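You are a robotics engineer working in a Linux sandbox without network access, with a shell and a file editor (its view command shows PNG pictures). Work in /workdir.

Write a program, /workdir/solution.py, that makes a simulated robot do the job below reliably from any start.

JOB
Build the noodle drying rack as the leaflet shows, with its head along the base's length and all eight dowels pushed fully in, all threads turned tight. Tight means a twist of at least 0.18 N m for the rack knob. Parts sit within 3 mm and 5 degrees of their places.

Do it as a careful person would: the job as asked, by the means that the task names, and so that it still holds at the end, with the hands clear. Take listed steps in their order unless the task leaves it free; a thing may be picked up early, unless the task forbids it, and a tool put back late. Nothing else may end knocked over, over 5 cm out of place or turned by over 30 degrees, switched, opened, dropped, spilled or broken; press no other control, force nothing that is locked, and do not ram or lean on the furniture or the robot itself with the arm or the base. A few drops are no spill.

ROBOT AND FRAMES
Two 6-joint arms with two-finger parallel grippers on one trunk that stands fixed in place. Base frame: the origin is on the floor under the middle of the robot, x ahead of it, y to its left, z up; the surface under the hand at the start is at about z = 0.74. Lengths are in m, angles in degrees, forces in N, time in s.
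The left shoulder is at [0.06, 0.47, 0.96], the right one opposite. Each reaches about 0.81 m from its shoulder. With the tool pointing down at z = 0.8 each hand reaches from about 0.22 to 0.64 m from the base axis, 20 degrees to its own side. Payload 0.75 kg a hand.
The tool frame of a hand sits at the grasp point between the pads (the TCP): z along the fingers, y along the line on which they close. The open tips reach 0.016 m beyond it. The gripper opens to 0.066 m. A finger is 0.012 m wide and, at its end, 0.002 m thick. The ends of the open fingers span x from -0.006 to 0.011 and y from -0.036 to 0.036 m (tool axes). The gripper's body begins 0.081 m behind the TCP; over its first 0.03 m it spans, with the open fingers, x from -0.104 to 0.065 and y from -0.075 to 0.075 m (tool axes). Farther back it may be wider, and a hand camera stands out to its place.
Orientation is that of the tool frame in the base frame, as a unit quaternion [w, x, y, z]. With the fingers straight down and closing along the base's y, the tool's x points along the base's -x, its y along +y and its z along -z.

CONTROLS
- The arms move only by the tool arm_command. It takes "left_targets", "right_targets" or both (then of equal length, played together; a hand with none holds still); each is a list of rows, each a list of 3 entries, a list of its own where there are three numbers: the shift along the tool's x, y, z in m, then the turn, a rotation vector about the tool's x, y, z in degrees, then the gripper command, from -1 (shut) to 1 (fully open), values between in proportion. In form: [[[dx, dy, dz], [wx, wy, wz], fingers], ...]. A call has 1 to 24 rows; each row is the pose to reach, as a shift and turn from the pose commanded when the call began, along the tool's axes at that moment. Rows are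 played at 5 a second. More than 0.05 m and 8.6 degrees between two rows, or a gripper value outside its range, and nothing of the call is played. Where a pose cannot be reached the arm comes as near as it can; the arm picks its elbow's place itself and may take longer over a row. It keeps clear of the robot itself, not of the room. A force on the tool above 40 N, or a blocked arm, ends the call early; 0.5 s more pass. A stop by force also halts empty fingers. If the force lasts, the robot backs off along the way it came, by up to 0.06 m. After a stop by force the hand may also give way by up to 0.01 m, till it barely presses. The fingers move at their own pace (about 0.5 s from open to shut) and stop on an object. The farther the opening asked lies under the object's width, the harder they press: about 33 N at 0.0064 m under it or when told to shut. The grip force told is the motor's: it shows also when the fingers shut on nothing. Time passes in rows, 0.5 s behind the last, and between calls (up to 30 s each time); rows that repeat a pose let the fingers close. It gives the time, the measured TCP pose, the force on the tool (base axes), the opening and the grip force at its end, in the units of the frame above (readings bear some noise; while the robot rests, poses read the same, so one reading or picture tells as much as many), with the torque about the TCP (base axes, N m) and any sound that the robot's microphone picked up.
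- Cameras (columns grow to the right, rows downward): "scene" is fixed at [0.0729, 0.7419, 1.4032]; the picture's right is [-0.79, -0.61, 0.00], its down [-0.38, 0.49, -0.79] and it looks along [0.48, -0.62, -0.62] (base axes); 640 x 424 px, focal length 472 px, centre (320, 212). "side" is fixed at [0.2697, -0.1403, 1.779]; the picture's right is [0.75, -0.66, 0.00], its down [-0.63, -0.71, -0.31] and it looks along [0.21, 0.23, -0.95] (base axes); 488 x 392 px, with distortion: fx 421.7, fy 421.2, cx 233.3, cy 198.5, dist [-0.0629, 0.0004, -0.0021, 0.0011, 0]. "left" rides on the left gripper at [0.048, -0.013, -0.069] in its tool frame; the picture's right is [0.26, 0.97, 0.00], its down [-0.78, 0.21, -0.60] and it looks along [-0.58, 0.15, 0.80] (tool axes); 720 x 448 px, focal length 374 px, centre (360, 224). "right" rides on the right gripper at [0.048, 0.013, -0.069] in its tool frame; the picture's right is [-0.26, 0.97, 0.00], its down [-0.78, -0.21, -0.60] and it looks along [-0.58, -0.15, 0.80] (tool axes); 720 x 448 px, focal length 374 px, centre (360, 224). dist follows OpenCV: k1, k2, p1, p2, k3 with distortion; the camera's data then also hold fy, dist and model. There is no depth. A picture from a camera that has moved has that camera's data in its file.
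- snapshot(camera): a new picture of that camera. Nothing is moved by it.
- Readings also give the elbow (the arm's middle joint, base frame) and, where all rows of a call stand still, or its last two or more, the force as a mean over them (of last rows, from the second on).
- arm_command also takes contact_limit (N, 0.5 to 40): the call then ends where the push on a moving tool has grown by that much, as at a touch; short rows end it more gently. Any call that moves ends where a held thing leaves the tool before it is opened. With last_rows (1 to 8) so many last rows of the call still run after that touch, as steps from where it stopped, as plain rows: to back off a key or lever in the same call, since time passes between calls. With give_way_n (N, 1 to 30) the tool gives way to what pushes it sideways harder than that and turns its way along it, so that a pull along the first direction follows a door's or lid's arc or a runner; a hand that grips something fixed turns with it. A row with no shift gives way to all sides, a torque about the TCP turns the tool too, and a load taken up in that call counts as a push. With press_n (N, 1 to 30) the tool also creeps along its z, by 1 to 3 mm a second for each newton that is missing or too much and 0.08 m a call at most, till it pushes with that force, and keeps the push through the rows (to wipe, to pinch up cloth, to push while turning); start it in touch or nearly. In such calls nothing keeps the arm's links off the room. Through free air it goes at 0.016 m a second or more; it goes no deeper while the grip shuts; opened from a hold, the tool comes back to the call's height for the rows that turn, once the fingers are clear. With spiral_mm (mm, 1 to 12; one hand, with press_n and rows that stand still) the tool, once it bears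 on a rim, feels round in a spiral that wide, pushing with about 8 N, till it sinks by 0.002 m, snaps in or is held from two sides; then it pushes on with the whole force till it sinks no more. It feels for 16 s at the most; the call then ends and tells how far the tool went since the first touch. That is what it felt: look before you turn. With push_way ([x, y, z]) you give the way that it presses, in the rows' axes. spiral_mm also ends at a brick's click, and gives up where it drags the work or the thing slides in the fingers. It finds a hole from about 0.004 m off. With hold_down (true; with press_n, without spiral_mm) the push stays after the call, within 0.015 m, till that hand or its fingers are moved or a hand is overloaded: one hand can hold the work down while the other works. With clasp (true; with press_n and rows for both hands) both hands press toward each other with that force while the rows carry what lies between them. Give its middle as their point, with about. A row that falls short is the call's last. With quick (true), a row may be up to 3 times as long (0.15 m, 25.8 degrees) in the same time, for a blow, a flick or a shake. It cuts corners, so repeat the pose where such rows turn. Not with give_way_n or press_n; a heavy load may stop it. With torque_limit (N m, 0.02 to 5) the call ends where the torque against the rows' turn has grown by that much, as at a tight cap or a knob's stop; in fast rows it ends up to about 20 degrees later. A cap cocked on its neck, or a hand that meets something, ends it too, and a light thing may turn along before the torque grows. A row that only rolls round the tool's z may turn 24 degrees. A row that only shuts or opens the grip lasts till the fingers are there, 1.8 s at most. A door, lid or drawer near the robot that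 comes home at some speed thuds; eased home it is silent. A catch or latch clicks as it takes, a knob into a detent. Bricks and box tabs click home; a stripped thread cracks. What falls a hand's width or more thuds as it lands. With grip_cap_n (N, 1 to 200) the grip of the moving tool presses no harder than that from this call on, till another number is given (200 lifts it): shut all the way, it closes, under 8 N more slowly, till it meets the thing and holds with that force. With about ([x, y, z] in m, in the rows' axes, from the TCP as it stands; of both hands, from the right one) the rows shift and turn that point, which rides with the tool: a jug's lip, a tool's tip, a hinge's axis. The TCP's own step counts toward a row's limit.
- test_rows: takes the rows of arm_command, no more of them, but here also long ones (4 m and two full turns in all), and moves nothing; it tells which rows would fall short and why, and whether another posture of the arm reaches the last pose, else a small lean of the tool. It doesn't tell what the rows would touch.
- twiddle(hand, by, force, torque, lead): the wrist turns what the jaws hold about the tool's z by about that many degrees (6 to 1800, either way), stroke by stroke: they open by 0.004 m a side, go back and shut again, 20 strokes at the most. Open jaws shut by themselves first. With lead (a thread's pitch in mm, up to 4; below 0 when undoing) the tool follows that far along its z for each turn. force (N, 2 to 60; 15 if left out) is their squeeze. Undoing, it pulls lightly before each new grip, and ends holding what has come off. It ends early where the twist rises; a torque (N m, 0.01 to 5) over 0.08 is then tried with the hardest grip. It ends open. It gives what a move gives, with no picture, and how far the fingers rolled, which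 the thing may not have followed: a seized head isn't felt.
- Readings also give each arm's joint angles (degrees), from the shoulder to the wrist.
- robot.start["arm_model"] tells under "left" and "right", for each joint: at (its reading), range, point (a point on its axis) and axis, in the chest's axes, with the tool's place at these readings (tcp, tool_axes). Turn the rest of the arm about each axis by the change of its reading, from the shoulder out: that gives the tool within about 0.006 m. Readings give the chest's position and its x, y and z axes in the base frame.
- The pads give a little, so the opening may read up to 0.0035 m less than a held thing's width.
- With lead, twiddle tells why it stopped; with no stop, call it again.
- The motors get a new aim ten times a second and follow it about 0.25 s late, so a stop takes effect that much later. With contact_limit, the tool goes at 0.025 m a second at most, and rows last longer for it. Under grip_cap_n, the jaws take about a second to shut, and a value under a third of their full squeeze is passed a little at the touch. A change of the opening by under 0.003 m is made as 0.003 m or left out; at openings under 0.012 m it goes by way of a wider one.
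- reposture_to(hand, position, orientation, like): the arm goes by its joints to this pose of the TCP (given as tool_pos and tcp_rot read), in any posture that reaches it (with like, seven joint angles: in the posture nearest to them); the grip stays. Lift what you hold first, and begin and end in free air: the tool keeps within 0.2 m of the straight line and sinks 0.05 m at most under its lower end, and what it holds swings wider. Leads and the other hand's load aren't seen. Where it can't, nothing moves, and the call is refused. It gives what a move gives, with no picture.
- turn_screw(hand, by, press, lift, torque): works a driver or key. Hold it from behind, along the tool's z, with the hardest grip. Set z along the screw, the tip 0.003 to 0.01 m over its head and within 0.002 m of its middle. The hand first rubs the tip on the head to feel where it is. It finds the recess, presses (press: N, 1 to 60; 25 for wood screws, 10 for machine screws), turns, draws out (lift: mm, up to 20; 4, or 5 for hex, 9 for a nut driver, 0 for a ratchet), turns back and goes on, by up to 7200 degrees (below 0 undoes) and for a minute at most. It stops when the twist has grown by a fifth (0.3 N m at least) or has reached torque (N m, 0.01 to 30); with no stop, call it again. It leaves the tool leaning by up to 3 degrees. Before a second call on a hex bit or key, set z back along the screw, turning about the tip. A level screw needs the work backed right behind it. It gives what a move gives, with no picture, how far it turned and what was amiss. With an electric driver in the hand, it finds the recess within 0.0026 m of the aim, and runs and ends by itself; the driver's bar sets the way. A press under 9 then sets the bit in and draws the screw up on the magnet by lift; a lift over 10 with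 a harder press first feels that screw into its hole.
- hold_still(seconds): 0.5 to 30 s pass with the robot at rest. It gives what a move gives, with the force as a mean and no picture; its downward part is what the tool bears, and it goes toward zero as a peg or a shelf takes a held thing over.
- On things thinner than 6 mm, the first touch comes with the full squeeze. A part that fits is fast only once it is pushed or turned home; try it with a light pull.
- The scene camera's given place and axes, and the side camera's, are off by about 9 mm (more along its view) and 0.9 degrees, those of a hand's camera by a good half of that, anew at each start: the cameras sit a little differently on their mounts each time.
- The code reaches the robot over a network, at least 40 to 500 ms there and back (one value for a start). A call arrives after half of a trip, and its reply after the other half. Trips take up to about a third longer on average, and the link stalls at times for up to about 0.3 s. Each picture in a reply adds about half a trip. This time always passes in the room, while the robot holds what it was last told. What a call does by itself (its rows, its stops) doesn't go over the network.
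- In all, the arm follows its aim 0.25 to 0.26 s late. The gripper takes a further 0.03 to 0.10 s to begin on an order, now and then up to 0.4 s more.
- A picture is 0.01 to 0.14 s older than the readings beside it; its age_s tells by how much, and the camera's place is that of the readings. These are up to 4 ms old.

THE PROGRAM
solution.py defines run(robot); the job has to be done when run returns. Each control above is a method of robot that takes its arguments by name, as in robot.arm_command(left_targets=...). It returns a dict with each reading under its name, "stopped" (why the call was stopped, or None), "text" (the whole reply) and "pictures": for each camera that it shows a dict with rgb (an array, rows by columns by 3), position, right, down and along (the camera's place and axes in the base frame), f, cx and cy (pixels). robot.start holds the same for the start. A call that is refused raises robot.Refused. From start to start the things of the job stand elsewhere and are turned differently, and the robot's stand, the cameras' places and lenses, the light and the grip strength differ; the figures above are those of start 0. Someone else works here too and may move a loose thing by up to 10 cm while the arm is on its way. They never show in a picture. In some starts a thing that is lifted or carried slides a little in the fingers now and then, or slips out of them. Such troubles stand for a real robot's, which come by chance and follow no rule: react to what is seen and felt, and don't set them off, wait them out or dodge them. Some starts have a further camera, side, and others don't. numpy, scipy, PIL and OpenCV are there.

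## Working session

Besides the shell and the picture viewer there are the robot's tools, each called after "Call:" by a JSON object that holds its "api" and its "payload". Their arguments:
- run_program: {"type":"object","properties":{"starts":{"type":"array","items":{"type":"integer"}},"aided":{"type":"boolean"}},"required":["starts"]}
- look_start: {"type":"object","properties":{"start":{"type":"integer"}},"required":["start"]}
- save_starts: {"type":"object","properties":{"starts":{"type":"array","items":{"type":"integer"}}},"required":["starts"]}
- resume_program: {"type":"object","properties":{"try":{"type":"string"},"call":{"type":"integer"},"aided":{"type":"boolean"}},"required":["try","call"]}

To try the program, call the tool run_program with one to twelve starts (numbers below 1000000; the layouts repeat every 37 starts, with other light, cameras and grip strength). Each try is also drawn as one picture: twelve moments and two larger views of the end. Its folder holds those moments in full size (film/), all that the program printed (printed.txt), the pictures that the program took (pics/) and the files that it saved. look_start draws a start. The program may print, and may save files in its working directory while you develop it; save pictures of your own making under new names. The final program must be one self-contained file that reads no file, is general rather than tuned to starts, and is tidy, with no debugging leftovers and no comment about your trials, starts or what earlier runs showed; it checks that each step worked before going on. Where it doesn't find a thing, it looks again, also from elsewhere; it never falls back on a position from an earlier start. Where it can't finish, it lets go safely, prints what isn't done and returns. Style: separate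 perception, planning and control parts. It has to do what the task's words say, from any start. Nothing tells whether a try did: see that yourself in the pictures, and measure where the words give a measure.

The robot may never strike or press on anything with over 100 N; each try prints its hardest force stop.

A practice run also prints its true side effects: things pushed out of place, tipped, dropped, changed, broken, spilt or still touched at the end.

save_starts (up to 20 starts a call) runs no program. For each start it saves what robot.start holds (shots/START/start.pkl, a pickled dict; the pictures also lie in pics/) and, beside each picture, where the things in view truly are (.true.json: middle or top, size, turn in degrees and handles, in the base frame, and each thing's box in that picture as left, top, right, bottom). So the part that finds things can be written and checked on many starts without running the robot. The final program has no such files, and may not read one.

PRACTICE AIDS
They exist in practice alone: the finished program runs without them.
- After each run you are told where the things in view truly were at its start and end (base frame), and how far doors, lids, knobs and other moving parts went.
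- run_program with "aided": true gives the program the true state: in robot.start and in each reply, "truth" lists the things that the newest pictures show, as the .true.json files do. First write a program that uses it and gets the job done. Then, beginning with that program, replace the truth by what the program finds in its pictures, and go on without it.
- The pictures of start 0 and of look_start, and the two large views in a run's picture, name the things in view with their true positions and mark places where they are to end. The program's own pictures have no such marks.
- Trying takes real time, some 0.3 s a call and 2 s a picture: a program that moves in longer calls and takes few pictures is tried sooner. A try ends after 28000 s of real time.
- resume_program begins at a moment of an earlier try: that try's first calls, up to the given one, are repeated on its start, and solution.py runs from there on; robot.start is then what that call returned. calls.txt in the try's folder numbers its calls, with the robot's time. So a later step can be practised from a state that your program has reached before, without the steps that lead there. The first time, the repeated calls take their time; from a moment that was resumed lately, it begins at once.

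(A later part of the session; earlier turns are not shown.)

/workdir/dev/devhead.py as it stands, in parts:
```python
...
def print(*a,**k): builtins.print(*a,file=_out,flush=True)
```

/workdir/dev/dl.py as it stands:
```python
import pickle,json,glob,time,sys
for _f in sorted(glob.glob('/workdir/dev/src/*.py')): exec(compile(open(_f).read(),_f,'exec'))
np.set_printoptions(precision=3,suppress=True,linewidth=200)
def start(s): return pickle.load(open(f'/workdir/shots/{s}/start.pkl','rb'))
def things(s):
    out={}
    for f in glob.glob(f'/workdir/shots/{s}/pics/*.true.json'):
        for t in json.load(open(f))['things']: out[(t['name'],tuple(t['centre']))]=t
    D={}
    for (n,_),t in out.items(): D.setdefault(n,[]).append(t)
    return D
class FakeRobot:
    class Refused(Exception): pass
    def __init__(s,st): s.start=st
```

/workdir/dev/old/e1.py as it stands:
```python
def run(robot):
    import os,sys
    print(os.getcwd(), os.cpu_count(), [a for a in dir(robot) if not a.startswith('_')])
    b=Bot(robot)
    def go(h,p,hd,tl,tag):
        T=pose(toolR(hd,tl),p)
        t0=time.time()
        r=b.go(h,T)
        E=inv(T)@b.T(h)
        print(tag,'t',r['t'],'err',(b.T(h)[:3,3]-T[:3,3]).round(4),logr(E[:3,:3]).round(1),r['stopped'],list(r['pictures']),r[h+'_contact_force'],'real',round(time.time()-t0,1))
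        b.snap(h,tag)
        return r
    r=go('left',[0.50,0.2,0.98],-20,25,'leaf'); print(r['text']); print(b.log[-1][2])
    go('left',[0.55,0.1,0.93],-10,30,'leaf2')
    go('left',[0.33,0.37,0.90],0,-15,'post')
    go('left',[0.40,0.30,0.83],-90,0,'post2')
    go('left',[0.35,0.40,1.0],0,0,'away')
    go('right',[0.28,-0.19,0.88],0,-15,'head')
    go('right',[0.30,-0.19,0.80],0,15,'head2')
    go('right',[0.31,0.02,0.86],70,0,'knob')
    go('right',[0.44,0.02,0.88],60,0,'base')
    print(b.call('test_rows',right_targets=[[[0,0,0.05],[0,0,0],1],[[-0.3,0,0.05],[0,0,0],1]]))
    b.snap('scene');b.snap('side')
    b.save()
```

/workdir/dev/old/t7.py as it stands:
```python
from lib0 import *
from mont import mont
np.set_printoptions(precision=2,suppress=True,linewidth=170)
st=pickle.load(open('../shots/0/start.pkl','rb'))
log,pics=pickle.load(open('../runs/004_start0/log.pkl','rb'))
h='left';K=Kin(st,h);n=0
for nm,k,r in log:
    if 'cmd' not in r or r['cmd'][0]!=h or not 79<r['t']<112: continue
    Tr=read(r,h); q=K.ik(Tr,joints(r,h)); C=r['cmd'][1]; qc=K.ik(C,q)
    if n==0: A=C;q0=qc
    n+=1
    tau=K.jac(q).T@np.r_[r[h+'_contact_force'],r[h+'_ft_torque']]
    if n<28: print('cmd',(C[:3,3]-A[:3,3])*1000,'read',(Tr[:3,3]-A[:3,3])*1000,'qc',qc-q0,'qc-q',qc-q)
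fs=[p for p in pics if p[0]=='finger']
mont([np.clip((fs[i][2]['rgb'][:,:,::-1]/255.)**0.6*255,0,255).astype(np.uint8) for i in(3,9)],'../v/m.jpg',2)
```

```bash
cd /workdir/dev; cat e1.py; cat t7.py; cat old/e9.py; ls old; cat mont.py
```

```text
class World:
    def __init__(s,arms): s.arms=arms; s.things=[]; s.keep_out=[((0.2,-1,0),(1,1,0.8)),((0.6,-0.35,0),(1,0.5,1.02))]
    def other(s,a): return s.arms[1-s.arms.index(a)]
def run(robot):
    link=Link(robot); arms=[Arm(link,s) for s in('left','right')]; W=World(arms); pics=[]; moves=[]
    def shot(tag,a,cam=None):
        p=link.picture(cam or a.side); pics.append((tag,cam or a.side,p,{k:v for k,v in link.readings.items() if k not in('pictures','truth','text')}))
    def go(a,q):
        a.follow(plan_route(a,Clearance(a,W),q),pause=2); moves.append((a.side,q,a.joints(),a.friction.band.copy())); print(a.side,q.round(0),a.joints()-q)
    for a in arms:
        m=a.motors(); a.anchor(); print('anchor',a.motors()-m,brief(LOG[-1][2]))
    for a in arms: go(a,park_posture(a))
    for c in('scene','side'):
        if c in robot.start['pictures']: shot('fixed',None,c)
    c=np.array(truth(link,'rack base')[0]['centre'])
    for a in arms:
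        s=np.sign(a.kin.shoulder[1])
        for q in plan_calibration_views(a,W,c+[.01,-.01,0],6): go(a,q); shot('cal',a)
        for p in((.4,.3*s,.75),(.56,.28*s,.75)):
            for q in plan_calibration_views(a,W,np.array(p),2): go(a,q); shot('side',a)
        go(a,park_posture(a))
    pickle.dump((LOG,pics,moves,{k:v for k,v in robot.start.items()}),open('log.pkl','wb'))
from dv import *
np.set_printoptions(precision=1,suppress=True,linewidth=220)
def err(T,shape,TT):
    c=[t for t in TT if t.shape is shape]
    if not c: return '?'
    t=min(c,key=lambda t:norm(t.T[:3,3]-T[:3,3])); d=(T[:3,3]-t.T[:3,3])*1000
    return f'({d[0]:.1f} {d[1]:.1f} {wrap(yaw_of(T)-yaw_of(t.T),360 if shape in(POST,LEAFLET) else 180):.1f})'
for s in map(int,sys.argv[1:]):
    A,V,C=load022(s); arms=list(A.values()); TT=true_things(s); t0=time.time()
    cand=[likely_poses([v],BASE,count=1,least=.2) for v in V if v.tag=='cal']
    print(s,*[f'{c[0][0]:.2f}'+err(c[0][1],BASE,TT) for c in cand[::2] if c],round(time.time()-t0,1))
    base=Thing(BASE,max([c[0] for c in cand if c],key=lambda c:c[0])[1])
    for m,d in((.02,3),(.003,.5)):
        S=[x for x in[Sighting(v,base,[],m,d) for v in V if v.tag=='cal'] if x.good]; r=calibrate(arms,S); [v.relocate() for v in V]
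        print('  ',len(S),r,err(base.T,BASE,TT),round(time.time()-t0,1))
    T=[base]; sc,L=likely_poses(V,LEAFLET,count=1,least=.1)[0]; out=[f'leaf {sc:.2f}'+err(L,LEAFLET,TT)]
    for sh,n in((REST,2),(HEAD,1),(POST,1),(KNOB,1)):
        scen=[(t.shape,t.T) for t in T]; out.append(sh.name+str(np.array([c[0]*100 for c in likely_poses(V,sh,scen,4,.2)]).round()))
        for B in identify(V,sh,scen,n,sh is REST):
            T+=[Thing(b.shape,level(*b.T[:2,3],TABLE_Z+(MIDDLE_HEIGHT[b.shape] if b is B[0] else .024),yaw_of(b.T))) for b in B]; out+=[f'{B[0].matched}/{B[0].shown}'+err(B[0].T,sh,TT)]+[f'{min(b.matched/max(b.shown,1) for b in B):.2f}']*(len(B)>1)
    print('  ',*out,round(time.time()-t0,1))
    for it in range(2):
        S=[x for x in[Sighting(v,t,[(o.shape,o.T) for o in T if o is not t],.002,.3) for v in V for t in T if t.shape in(BASE,HEAD,POST,REST) and v.shows(t.T[None,:3,3])[0] and norm(v.T[:3,3]-t.T[:3,3])<.6] if x.good]; r=calibrate(arms,S); [v.relocate() for v in V]
    print('  ',len(S),np.percentile(r,[25,50,75,100]),*[err(t.T,t.shape,TT) for t in T if t.shape not in(DOWEL,KNOB)],round(time.time()-t0,1))
    print('  ',*[np.r_[a.offsets,difference(a.mount,CAMERA_MOUNT[a.side])*[1e3,1e3,1e3,1,1,1]] for a in arms])
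    pickle.dump(([(a.offsets,a.mount) for a in arms],[(t.name,t.T) for t in T],[(x.view.arm.side,x.view.motors,x.thing.name,T.index(x.thing),x.seen,x.whiten) for x in S]),open(f'/tmp/cal{s}.pkl','wb'))
def roll(R,to,rate=22,hold=2,**o):
    n=int(abs(to-R.aim[5])/rate)+1; aims=[R.aim+np.eye(6)[5]*(to-R.aim[5])*(i+1)/n for i in range(n)]; aims+=[aims[-1]]*hold
    r=R.link.call('arm_command',right_targets=R.rows(aims),**o); R.aim=aims[-1]
    if r['stopped']: R.aim[5]=R.motors()[5]
    return r
def run(robot):
    link,L,R=arms(robot)
    P=['rack knob','rack head']; T=R.tool(); print(R.joints())
    for i in range(9):
        R.opening=0; r=roll(R,150,torque_limit=0.2); show(link,'tw',R,T,P,'left',r); print(R.motors()[5])
        if r['stopped']: break
        R.set_opening(.046); roll(R,-150); R.set_opening(0)
    R.set_opening(.046); roll(R,-50); R.set_opening(0)
    for i in range(14):
        r=roll(R,R.aim[5]+4,hold=3); link.picture('left'); print(round(R.aim[5],1),R.motors()[5].round(1),R.reading('ft_torque'),R.gap(),[(truth(link,n)[0]['yaw']) for n in P+['rack post']],brief(r))
    pickle.dump(LOG,open('log.pkl','wb'))
base.py
bot.py
cal0.pkl
col.py
e1.py
e10.py
e11.py
e12.py
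e13.py
e2.py
e3.py
e4.py
e5.py
e6.py
e7.py
e8.py
e9.py
kin.py
src0
t1.py
t10.py
t11.py
t12.py
t13.py
t2.py
t3.py
t4.py
t5.py
t6.py
t7.py
t8.py
t9.py
u1.py
u2.py
u3.py
u4.py
u5.py
import sys,cv2,numpy as np
def mont(files,out,cols=3,scale=1.0,labels=None):
    ims=[]
    for i,f in enumerate(files):
        im=cv2.imread(f) if isinstance(f,str) else f.copy()
        if scale!=1: im=cv2.resize(im,None,fx=scale,fy=scale,interpolation=cv2.INTER_AREA if scale<1 else cv2.INTER_CUBIC)
        lab=labels[i] if labels else (f.split('/')[-1][:-4] if isinstance(f,str) else str(i))
        cv2.putText(im,lab,(4,16),0,0.5,(0,255,255),1,cv2.LINE_AA); ims.append(im)
    H=max(i.shape[0] for i in ims);W=max(i.shape[1] for i in ims)
    ims=[np.pad(i,((0,H-i.shape[0]),(0,W-i.shape[1]),(0,0))) for i in ims]
    cols=min(cols,len(ims))
    while len(ims)%cols: ims.append(np.zeros_like(ims[0]))
    cv2.imwrite(out,np.vstack([np.hstack(ims[i:i+cols]) for i in range(0,len(ims),cols)]),[cv2.IMWRITE_JPEG_QUALITY,92])
if __name__=='__main__':
    mont(sys.argv[3:],'/workdir/v/m.jpg',int(sys.argv[1]),float(sys.argv[2]))
```

View /workdir/start0/pics/000_scene.png

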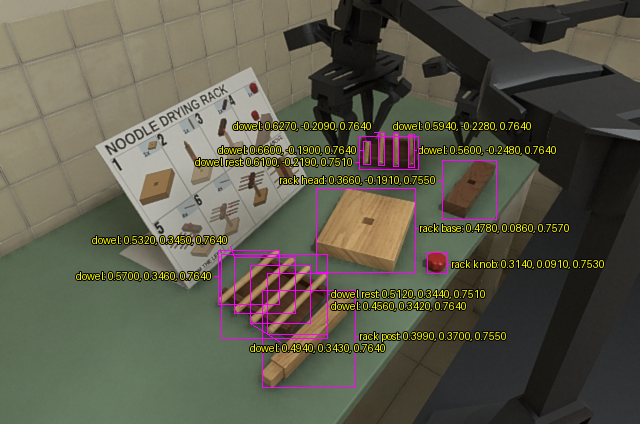

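View /workdir/start0/pics/000_side.png

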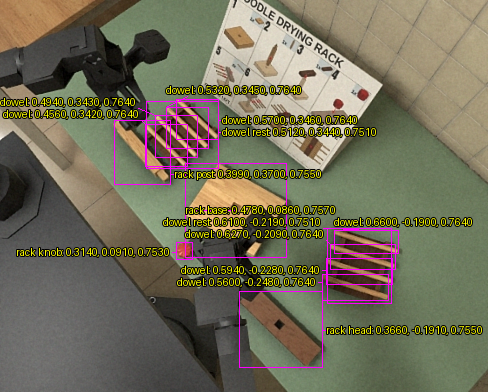

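```bash
cd /workdir/dev; for f in e10 e11 e12 e13; do echo "--- $f"; cat old/$f.py; done; ls ../runs; cat ../runs/020*/printed.txt | cut -c1-260 | tail -40
```

```text
--- e10
def run(robot):
    link,L,R=arms(robot)
    R.set_opening(.06); T=R.tool(); R.glide(shifted(T,[-.005,-.005,.018]),learn=False); R.glide(pose(hand_axes(78,10),T[:3,3]+[-.03,-.12,.03]))
    L.glide(shifted(L.tool(),[0,.15,0]))
    d=np.array([.456,.342,.764])+OFF; a=spin(2,-88)@EX
    T=pose(hand_axes(-88,35),d-.02*a+[0,0,.002]); L.opening=.028; travel(L,L.solve(shifted(T,[0,0,.12]))); L.glide(shifted(T,[0,0,.03])); L.settle(shifted(T,[0,0,.03])); link.picture('left')
    L.glide(T,.005); L.settle(T); L.set_opening(0); link.picture('left'); print(truth(link,'dowel'),L.gap())
    tip=apply(inv(L.tool()),d+.08*a); L.glide(shifted(T,[0,0,.2]))
    c,yaw=tpos(link,'rack head','side'); print(c,yaw); c=c+OFF; u=spin(2,yaw+180)@EX; l=spin(2,yaw+90)@EX
    m=c+.036*l+.026*u; Rl=hand_axes(yaw,35); T=pose(Rl,m+.01*u-Rl@tip); L.glide(shifted(T,.03*u)); L.glide(T,.005); L.settle(T)
    R.glide(pose(hand_axes(60,20),[.3,-.2,1.05])); R.glide(pose(hand_axes(20,30),[.31,-.03,1.03])); link.picture('right'); link.picture('left')
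    print([ (t['centre'],t['yaw'],t['tilt']) for t in truth(link,'dowel')],m-OFF+.09*u)
    R.glide(pose(hand_axes(60,20),[.3,-.2,1.05]))
    B=pose(hand_axes(yaw+180,45),c+.036*l-.045*u+[0,0,.0085]); R.opening=.024; R.glide(shifted(B,-.03*u)); R.glide(B,.005); R.settle(B); link.picture('right');  link.picture('scene')
    pickle.dump(LOG,open('log.pkl','wb'))
--- e11
def run(robot):
    link,L,R=arms(robot)
    c=np.array([.405,-.059,.955]); yaw=-101; u=spin(2,yaw+180)@EX; l=spin(2,yaw+90)@EX; m=c+.036*l+.026*u
    def dow():
        link.picture('left'); t=max(truth(link,'dowel'),key=lambda t:t['centre'][2]); h=truth(link,'rack head')[0]; d=np.array(t['centre'])-h['centre']
        return np.array([d@u-.106,d@l-.036,d[2]])*1000,t['yaw'],np.round(np.diff(t['foot_top_z'])[0],3),h['centre'],h['yaw'],h['tilt']
    e=dow()[0]/1000; TL=shifted(L.tool(),-e[1]*l-e[2]*EZ-(e[0]-.003)*u); L.settle(TL); print(dow())
    TR=shifted(R.tool(),.004*u); R.glide(TR,.002,learn=False)
    for i in range(22):
        TL=shifted(TL,-.003*u); TR=shifted(TR,.002*u*(i>1))
        for a,T in((L,TL),(R,TR)):
            q=a.solve(T); a.nxt=q-a.offsets+a.lead(q,np.sign(q-a.joints()))
        r=link.call('arm_command',left_targets=L.rows([L.nxt]*4),right_targets=R.rows([R.nxt]*4)); L.aim=L.nxt; R.aim=R.nxt
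        f=lambda a,T:np.array([u,l,EZ])@difference(a.tool(),T)[:3]*1000
        print(len(LOG),f(L,TL).round(0),(L.force()@u).round(0),f(R,TR).round(0),(R.force()@u).round(0),*dow(),brief(r)[20:])
        if r['stopped']: break
    pickle.dump(LOG,open('log.pkl','wb'))
--- e12
def run(robot):
    link,L,R=arms(robot)
    c=np.array([.405,-.059,.955]); yaw=-101; u=spin(2,yaw+180)@EX; l=spin(2,yaw+90)@EX; m=c+.036*l+.026*u
    def dow():
        link.picture('left'); t=max(truth(link,'dowel'),key=lambda t:t['centre'][2]); h=truth(link,'rack head')[0]; d=np.array(t['centre'])-h['centre']
        return np.array([d@u-.106,d@l-.036,d[2]])*1000,t['yaw'],float(np.round(np.diff(t['foot_top_z'])[0],3)),h['centre'],h['yaw'],h['tilt']
    e=dow()[0]/1000; T0=shifted(L.tool(),-e[1]*l-(e[2]-.002)*EZ-(e[0]-.004)*u); L.settle(T0)
    TR=shifted(R.tool(),.004*u); R.glide(TR,.002,learn=False)
    for a,b in((0,0),(2,0),(3.5,0),(-2,0),(-3.5,0),(0,2),(0,3.5),(0,-2),(0,-3.5)):
        T=shifted(T0,(a*l+b*EZ)/1000); L.glide(shifted(T,.006*u),.003,learn=False); L.glide(T,.002,learn=False); f=lambda T:(np.array([u,l,EZ])@difference(L.tool(),T)[:3]*1000).round(1)
        T1=shifted(T,-.004*u); L.glide(T1,.002,learn=False); e1=f(shifted(T0,-.004*u))
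        T1=shifted(T,-.016*u); L.glide(T1,.002,learn=False); print(a,b,e1,f(T1),*dow())
        L.glide(T,.003,learn=False)
    pickle.dump(LOG,open('log.pkl','wb'))
--- e13
def run(robot):
    link=Link(robot); L,R=Arm(link,'left'),Arm(link,'right')
    rng=np.random.default_rng(1); D=[]
    def go(al,ar,hold=3):
        al,ar=L.spaced(al),R.spaced(ar); n=max(len(al),len(ar))+hold; al+=[al[-1]]*(n-len(al)); ar+=[ar[-1]]*(n-len(ar))
        for i in range(0,n,24):
            r=link.call('arm_command',left_targets=L.rows(al[i:i+24]),right_targets=R.rows(ar[i:i+24])); L.aim=al[i:i+24][-1]; R.aim=ar[i:i+24][-1]
        return r
    def rec(tag):
        for a in(L,R): D.append((tag,a.side,a.aim.copy(),a.motors()))
    go([L.aim+[0,-10,0,0,0,0]],[R.aim+[0,-10,0,0,0,0]])
    k=0
    while k<8:
        T=pose(hand_axes(rng.uniform(-100,0),rng.uniform(0,40),rng.uniform(-20,0)),[rng.uniform(.33,.55),rng.uniform(.17,.4),rng.uniform(.88,1.0)])
        q=L.kin.inverse(T)
        if L.kin.room(q)<20 or q[4]<25: continue
        k+=1; go([q],[q]); s=rng.choice([-1,1],6)
        for sg in(1,-1):
            go([q-sg*2.5*s],[q-sg*2.5*s]); go([q-sg*1.2*s,q],[q-sg*1.2*s,q]); rec((k,'arrive',sg*s))
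            link.call('hold_still',seconds=2); rec((k,'wait',sg*s))
            for j in range(1,4): go([q+.2*j*sg*s],[q+.2*j*sg*s]); rec((k,'step',sg*s))
        link.call('hold_still',seconds=15); rec((k,'long',sg*s))
    pickle.dump(D,open('id.pkl','wb'))
003_start0
004_start0
005_start0
006_start0
007_start0
008_start0
009_start0
010_start0
011_start0
012_start0
013_start0
014_start0
015_start0
016_start0
017_start0
018_start0
019_start0
020_start0
021_start1
021_start2
021_start3
021_start4
022_start0
022_start1
022_start2
022_start24
022_start3
022_start30
022_start5
022_start8
023_start2
024_start2
0 0 [0.4 0.7 3.7] [10.7  5.1  0.5] [0.28 2.43 3.  ] -103.0 0.014 [0.407, -0.06, 0.955] -101.0 1
2 0 [ 0.8  2.9 -0.1] [10.2  4.5 -0.5] [-0.51  3.6   3.  ] -102.0 0.017 [0.408, -0.06, 0.955] -101.0 1
3.5 0 [0.7 4.6 0.4] [10.5  5.1  0.5] [0.67 4.39 5.  ] -103.0 0.019 [0.409, -0.061, 0.955] -101.0 1
-2 0 [ 0.5 -1.2  0.5] [ 9.7  5.8 -0.2] [-0.48 -1.5   4.  ] -102.0 0.022 [0.41, -0.061, 0.955] -100.0 1
-3.5 0 [ 1.  -2.3  0.9] [ 9.3  6.4 -1.3] [ 0.31 -2.67  4.  ] -102.0 0.03 [0.41, -0.062, 0.955] -100.0 2
0 2 [0.9 0.7 3.1] [0.9 0.1 1.5] [-9.5  -0.76 10.  ] -102.0 0.038 [0.406, -0.059, 0.955] -100.0 0
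0 3.5 [0.6 0.1 4.3] [0.4 0.9 1.8] [-11.47  -0.38  12.  ] -102.0 0.039 [0.406, -0.058, 0.955] -100.0 0
0 -2 [ 0.2  0.5 -1.3] [0.3 0.6 1.9] [-11.47  -0.38   7.  ] -101.0 0.046 [0.406, -0.058, 0.955] -100.0 0
0 -3.5 [ 0.4  1.  -3.5] [-0.2  1.2  2.6] [-11.28   0.6    6.  ] -101.0 0.048 [0.406, -0.058, 0.955] -100.0 0
```

```bash
cd /workdir/dev; cat > t8.py <<'E'
from dl import *
for s in range(37):
    D=things(s)
    f=lambda n:' '.join(f"({t['centre'][0]:.2f},{t['centre'][1]:.2f},{t['yaw']:.0f})" for t in D.get(n,[]))
    print(s,'B',f('rack base'),'P',f('rack post'),'H',f('rack head'),'K',f('rack knob')[:-5],'R',f('dowel rest'),'L',f('leaflet'))
E
python3 t8.py
```

```text
0 B (0.48,0.09,-163) P (0.40,0.37,90) H (0.37,-0.19,4) K (0.31,0. R (0.51,0.34,-88) (0.61,-0.22,-60) L 
1 B (0.55,0.03,145) P (0.34,0.14,95) H (0.38,-0.25,15) K (0.34,-0.1 R (0.53,0.31,-86) (0.61,-0.27,-103) L 
2 B (0.46,-0.06,95) P (0.32,0.31,72) H (0.33,-0.30,14) K (0.36,0.11 R (0.49,-0.29,-100) (0.58,0.26,-97) L (0.71,-0.07,-84)
3 B (0.50,0.04,-52) P (0.44,0.38,97) H (0.35,-0.23,-172) K (0.28,-0.02 R (0.57,0.37,-84) L 
4 B (0.52,0.00,33) P (0.34,0.26,81) H (0.33,-0.27,4) K (0.32,0.00 R (0.50,0.35,-120) (0.49,-0.28,-84) L (0.79,0.11,-91)
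5 B (0.58,-0.05,-18) P (0.35,0.21,82) H (0.42,-0.20,-3) K (0.34,0.00 R (0.55,0.33,-108) (0.57,-0.33,-88) L 
6 B (0.47,-0.01,58) P (0.29,0.23,83) H (0.33,-0.27,0) K (0.43,0.15 R (0.49,0.30,-60) (0.53,-0.26,-88) L 
7 B (0.46,0.05,-5) P (0.40,0.35,73) H (0.34,-0.22,171) K (0.63,0.09, R (0.57,-0.27,-105) (0.56,0.28,-62) L 
8 B (0.50,-0.04,50) P (0.29,0.27,103) H (0.35,-0.38,-14) K (0.33,-0.2 R (0.63,0.28,-106) (0.53,-0.33,-105) L 
9 B (0.47,0.03,-102) P (0.37,0.36,86) H (0.39,-0.29,0) K (0.62,0.17 R (0.51,0.33,-104) (0.54,-0.23,-100) L 
10 B (0.56,-0.04,16) P (0.42,0.23,91) H (0.40,-0.33,1) K (0.49,-0.26, R (0.55,0.21,-89) (0.54,-0.42,-76) L 
11 B (0.56,0.00,-174) P (0.35,0.21,76) H (0.39,-0.19,156) K (0.32,-0.04, R (0.51,0.24,-103) L 
12 B (0.59,0.07,-1) P (0.40,0.24,86) H (0.38,-0.16,174) K (0.36,0.03 R (0.54,0.33,-89) (0.55,-0.20,-118) L 
13 B (0.44,-0.04,-177) P (0.30,0.22,96) H (0.32,-0.37,172) K (0.59,0.0 R (0.45,0.32,-108) L 
14 B (0.48,0.01,-69) P (0.35,0.26,86) H (0.42,-0.29,-179) K (0.58,0.17 R (0.52,0.34,-96) (0.61,-0.26,-95) L 
15 B (0.57,0.03,40) P (0.39,0.31,78) H (0.41,-0.25,-11) K (0.40,0.1 R (0.61,0.35,-73) L 
16 B (0.47,-0.06,-38) P (0.32,0.24,86) H (0.39,-0.33,-159) K (0.40,0.11, R (0.61,0.26,-68) (0.58,-0.35,-88) L 
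17 B (0.49,-0.05,6) P (0.36,0.21,96) H (0.35,-0.33,-9) K (0.33,-0.1 R (0.49,0.18,-60) L 
18 B (0.52,-0.04,-25) P (0.32,0.20,93) H (0.33,-0.29,-179) K (0.34,0.02 R (0.51,-0.33,-97) (0.55,0.21,-102) L 
19 B (0.50,0.06,62) P (0.30,0.27,88) H (0.34,-0.25,-13) K (0.54,-0.1 R  L 
20 B (0.54,-0.06,89) P (0.33,0.21,96) H (0.36,-0.08,179) K (0.43,-0.26 R (0.54,0.21,-82) (0.57,-0.34,-63) L 
21 B (0.49,0.03,178) P (0.35,0.24,91) H (0.36,-0.30,19) K (0.35,-0.04 R (0.55,0.27,-83) L 
22 B (0.43,-0.07,129) P (0.30,0.23,96) H (0.32,-0.35,8) K (0.37,0.26 R (0.59,0.24,-114) L 
23 B (0.54,0.04,-14) P (0.33,0.27,78) H (0.30,-0.27,7) K (0.37,0.10 R (0.52,0.28,-99) (0.53,-0.20,-90) L 
24 B (0.40,-0.03,-6) P (0.31,0.31,78) H (0.60,-0.03,-169) K (0.32,0.14 R (0.36,-0.27,-90) (0.53,0.29,-95) L 
25 B (0.51,-0.09,112) P (0.45,0.18,72) H (0.38,-0.48,16) K (0.32,0.1 R  L 
26 B (0.50,0.05,-113) P (0.32,0.32,73) H (0.33,-0.21,166) K (0.30,-0.0 R (0.51,-0.21,-82) (0.56,0.32,-67) L 
27 B (0.53,-0.07,-4) P (0.39,0.24,107) H (0.34,-0.26,-6) K (0.49,-0.2 R (0.54,0.19,-86) (0.61,-0.36,-116) L 
28 B (0.49,0.02,6) P (0.33,0.22,92) H (0.33,-0.31,-171) K (0.36,-0.14, R (0.45,0.33,-94) L 
29 B (0.43,0.00,82) P (0.33,0.31,86) H (0.34,-0.39,167) K (0.51,-0.13, R (0.45,0.27,-106) (0.51,-0.27,-76) L 
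30 B (0.59,-0.03,179) P (0.32,0.13,91) H (0.37,-0.35,159) K (0.41,-0.0 R (0.59,-0.27,-104) (0.54,0.24,-92) L 
31 B (0.52,0.03,99) P (0.38,0.22,90) H (0.35,-0.25,-154) K (0.32,0.20 R (0.53,0.23,-85) (0.56,-0.34,-119) L 
32 B (0.54,0.03,-93) P (0.37,0.23,91) H (0.38,-0.21,5) K (0.31,0.23 R (0.53,0.31,-116) (0.54,-0.25,-97) L 
33 B (0.58,0.12,-3) P (0.35,0.21,84) H (0.34,-0.18,-170) K (0.59,-0.08 R (0.54,-0.20,-101) (0.55,0.34,-60) L 
34 B (0.46,-0.01,-145) P (0.37,0.31,92) H (0.29,-0.08,-180) K (0.31,0.23 R (0.53,0.29,-81) L 
35 B (0.40,0.06,-88) P (0.29,0.30,92) H (0.32,-0.17,8) K (0.46,-0.1 R (0.45,0.28,-81) (0.48,-0.28,-103) L (0.76,0.03,-82)
36 B (0.51,-0.07,21) P (0.34,0.21,99) H (0.35,-0.38,7) K (0.31,-0.01, R (0.52,-0.41,-92) (0.50,0.19,-124) L (0.75,-0.13,-86)
```

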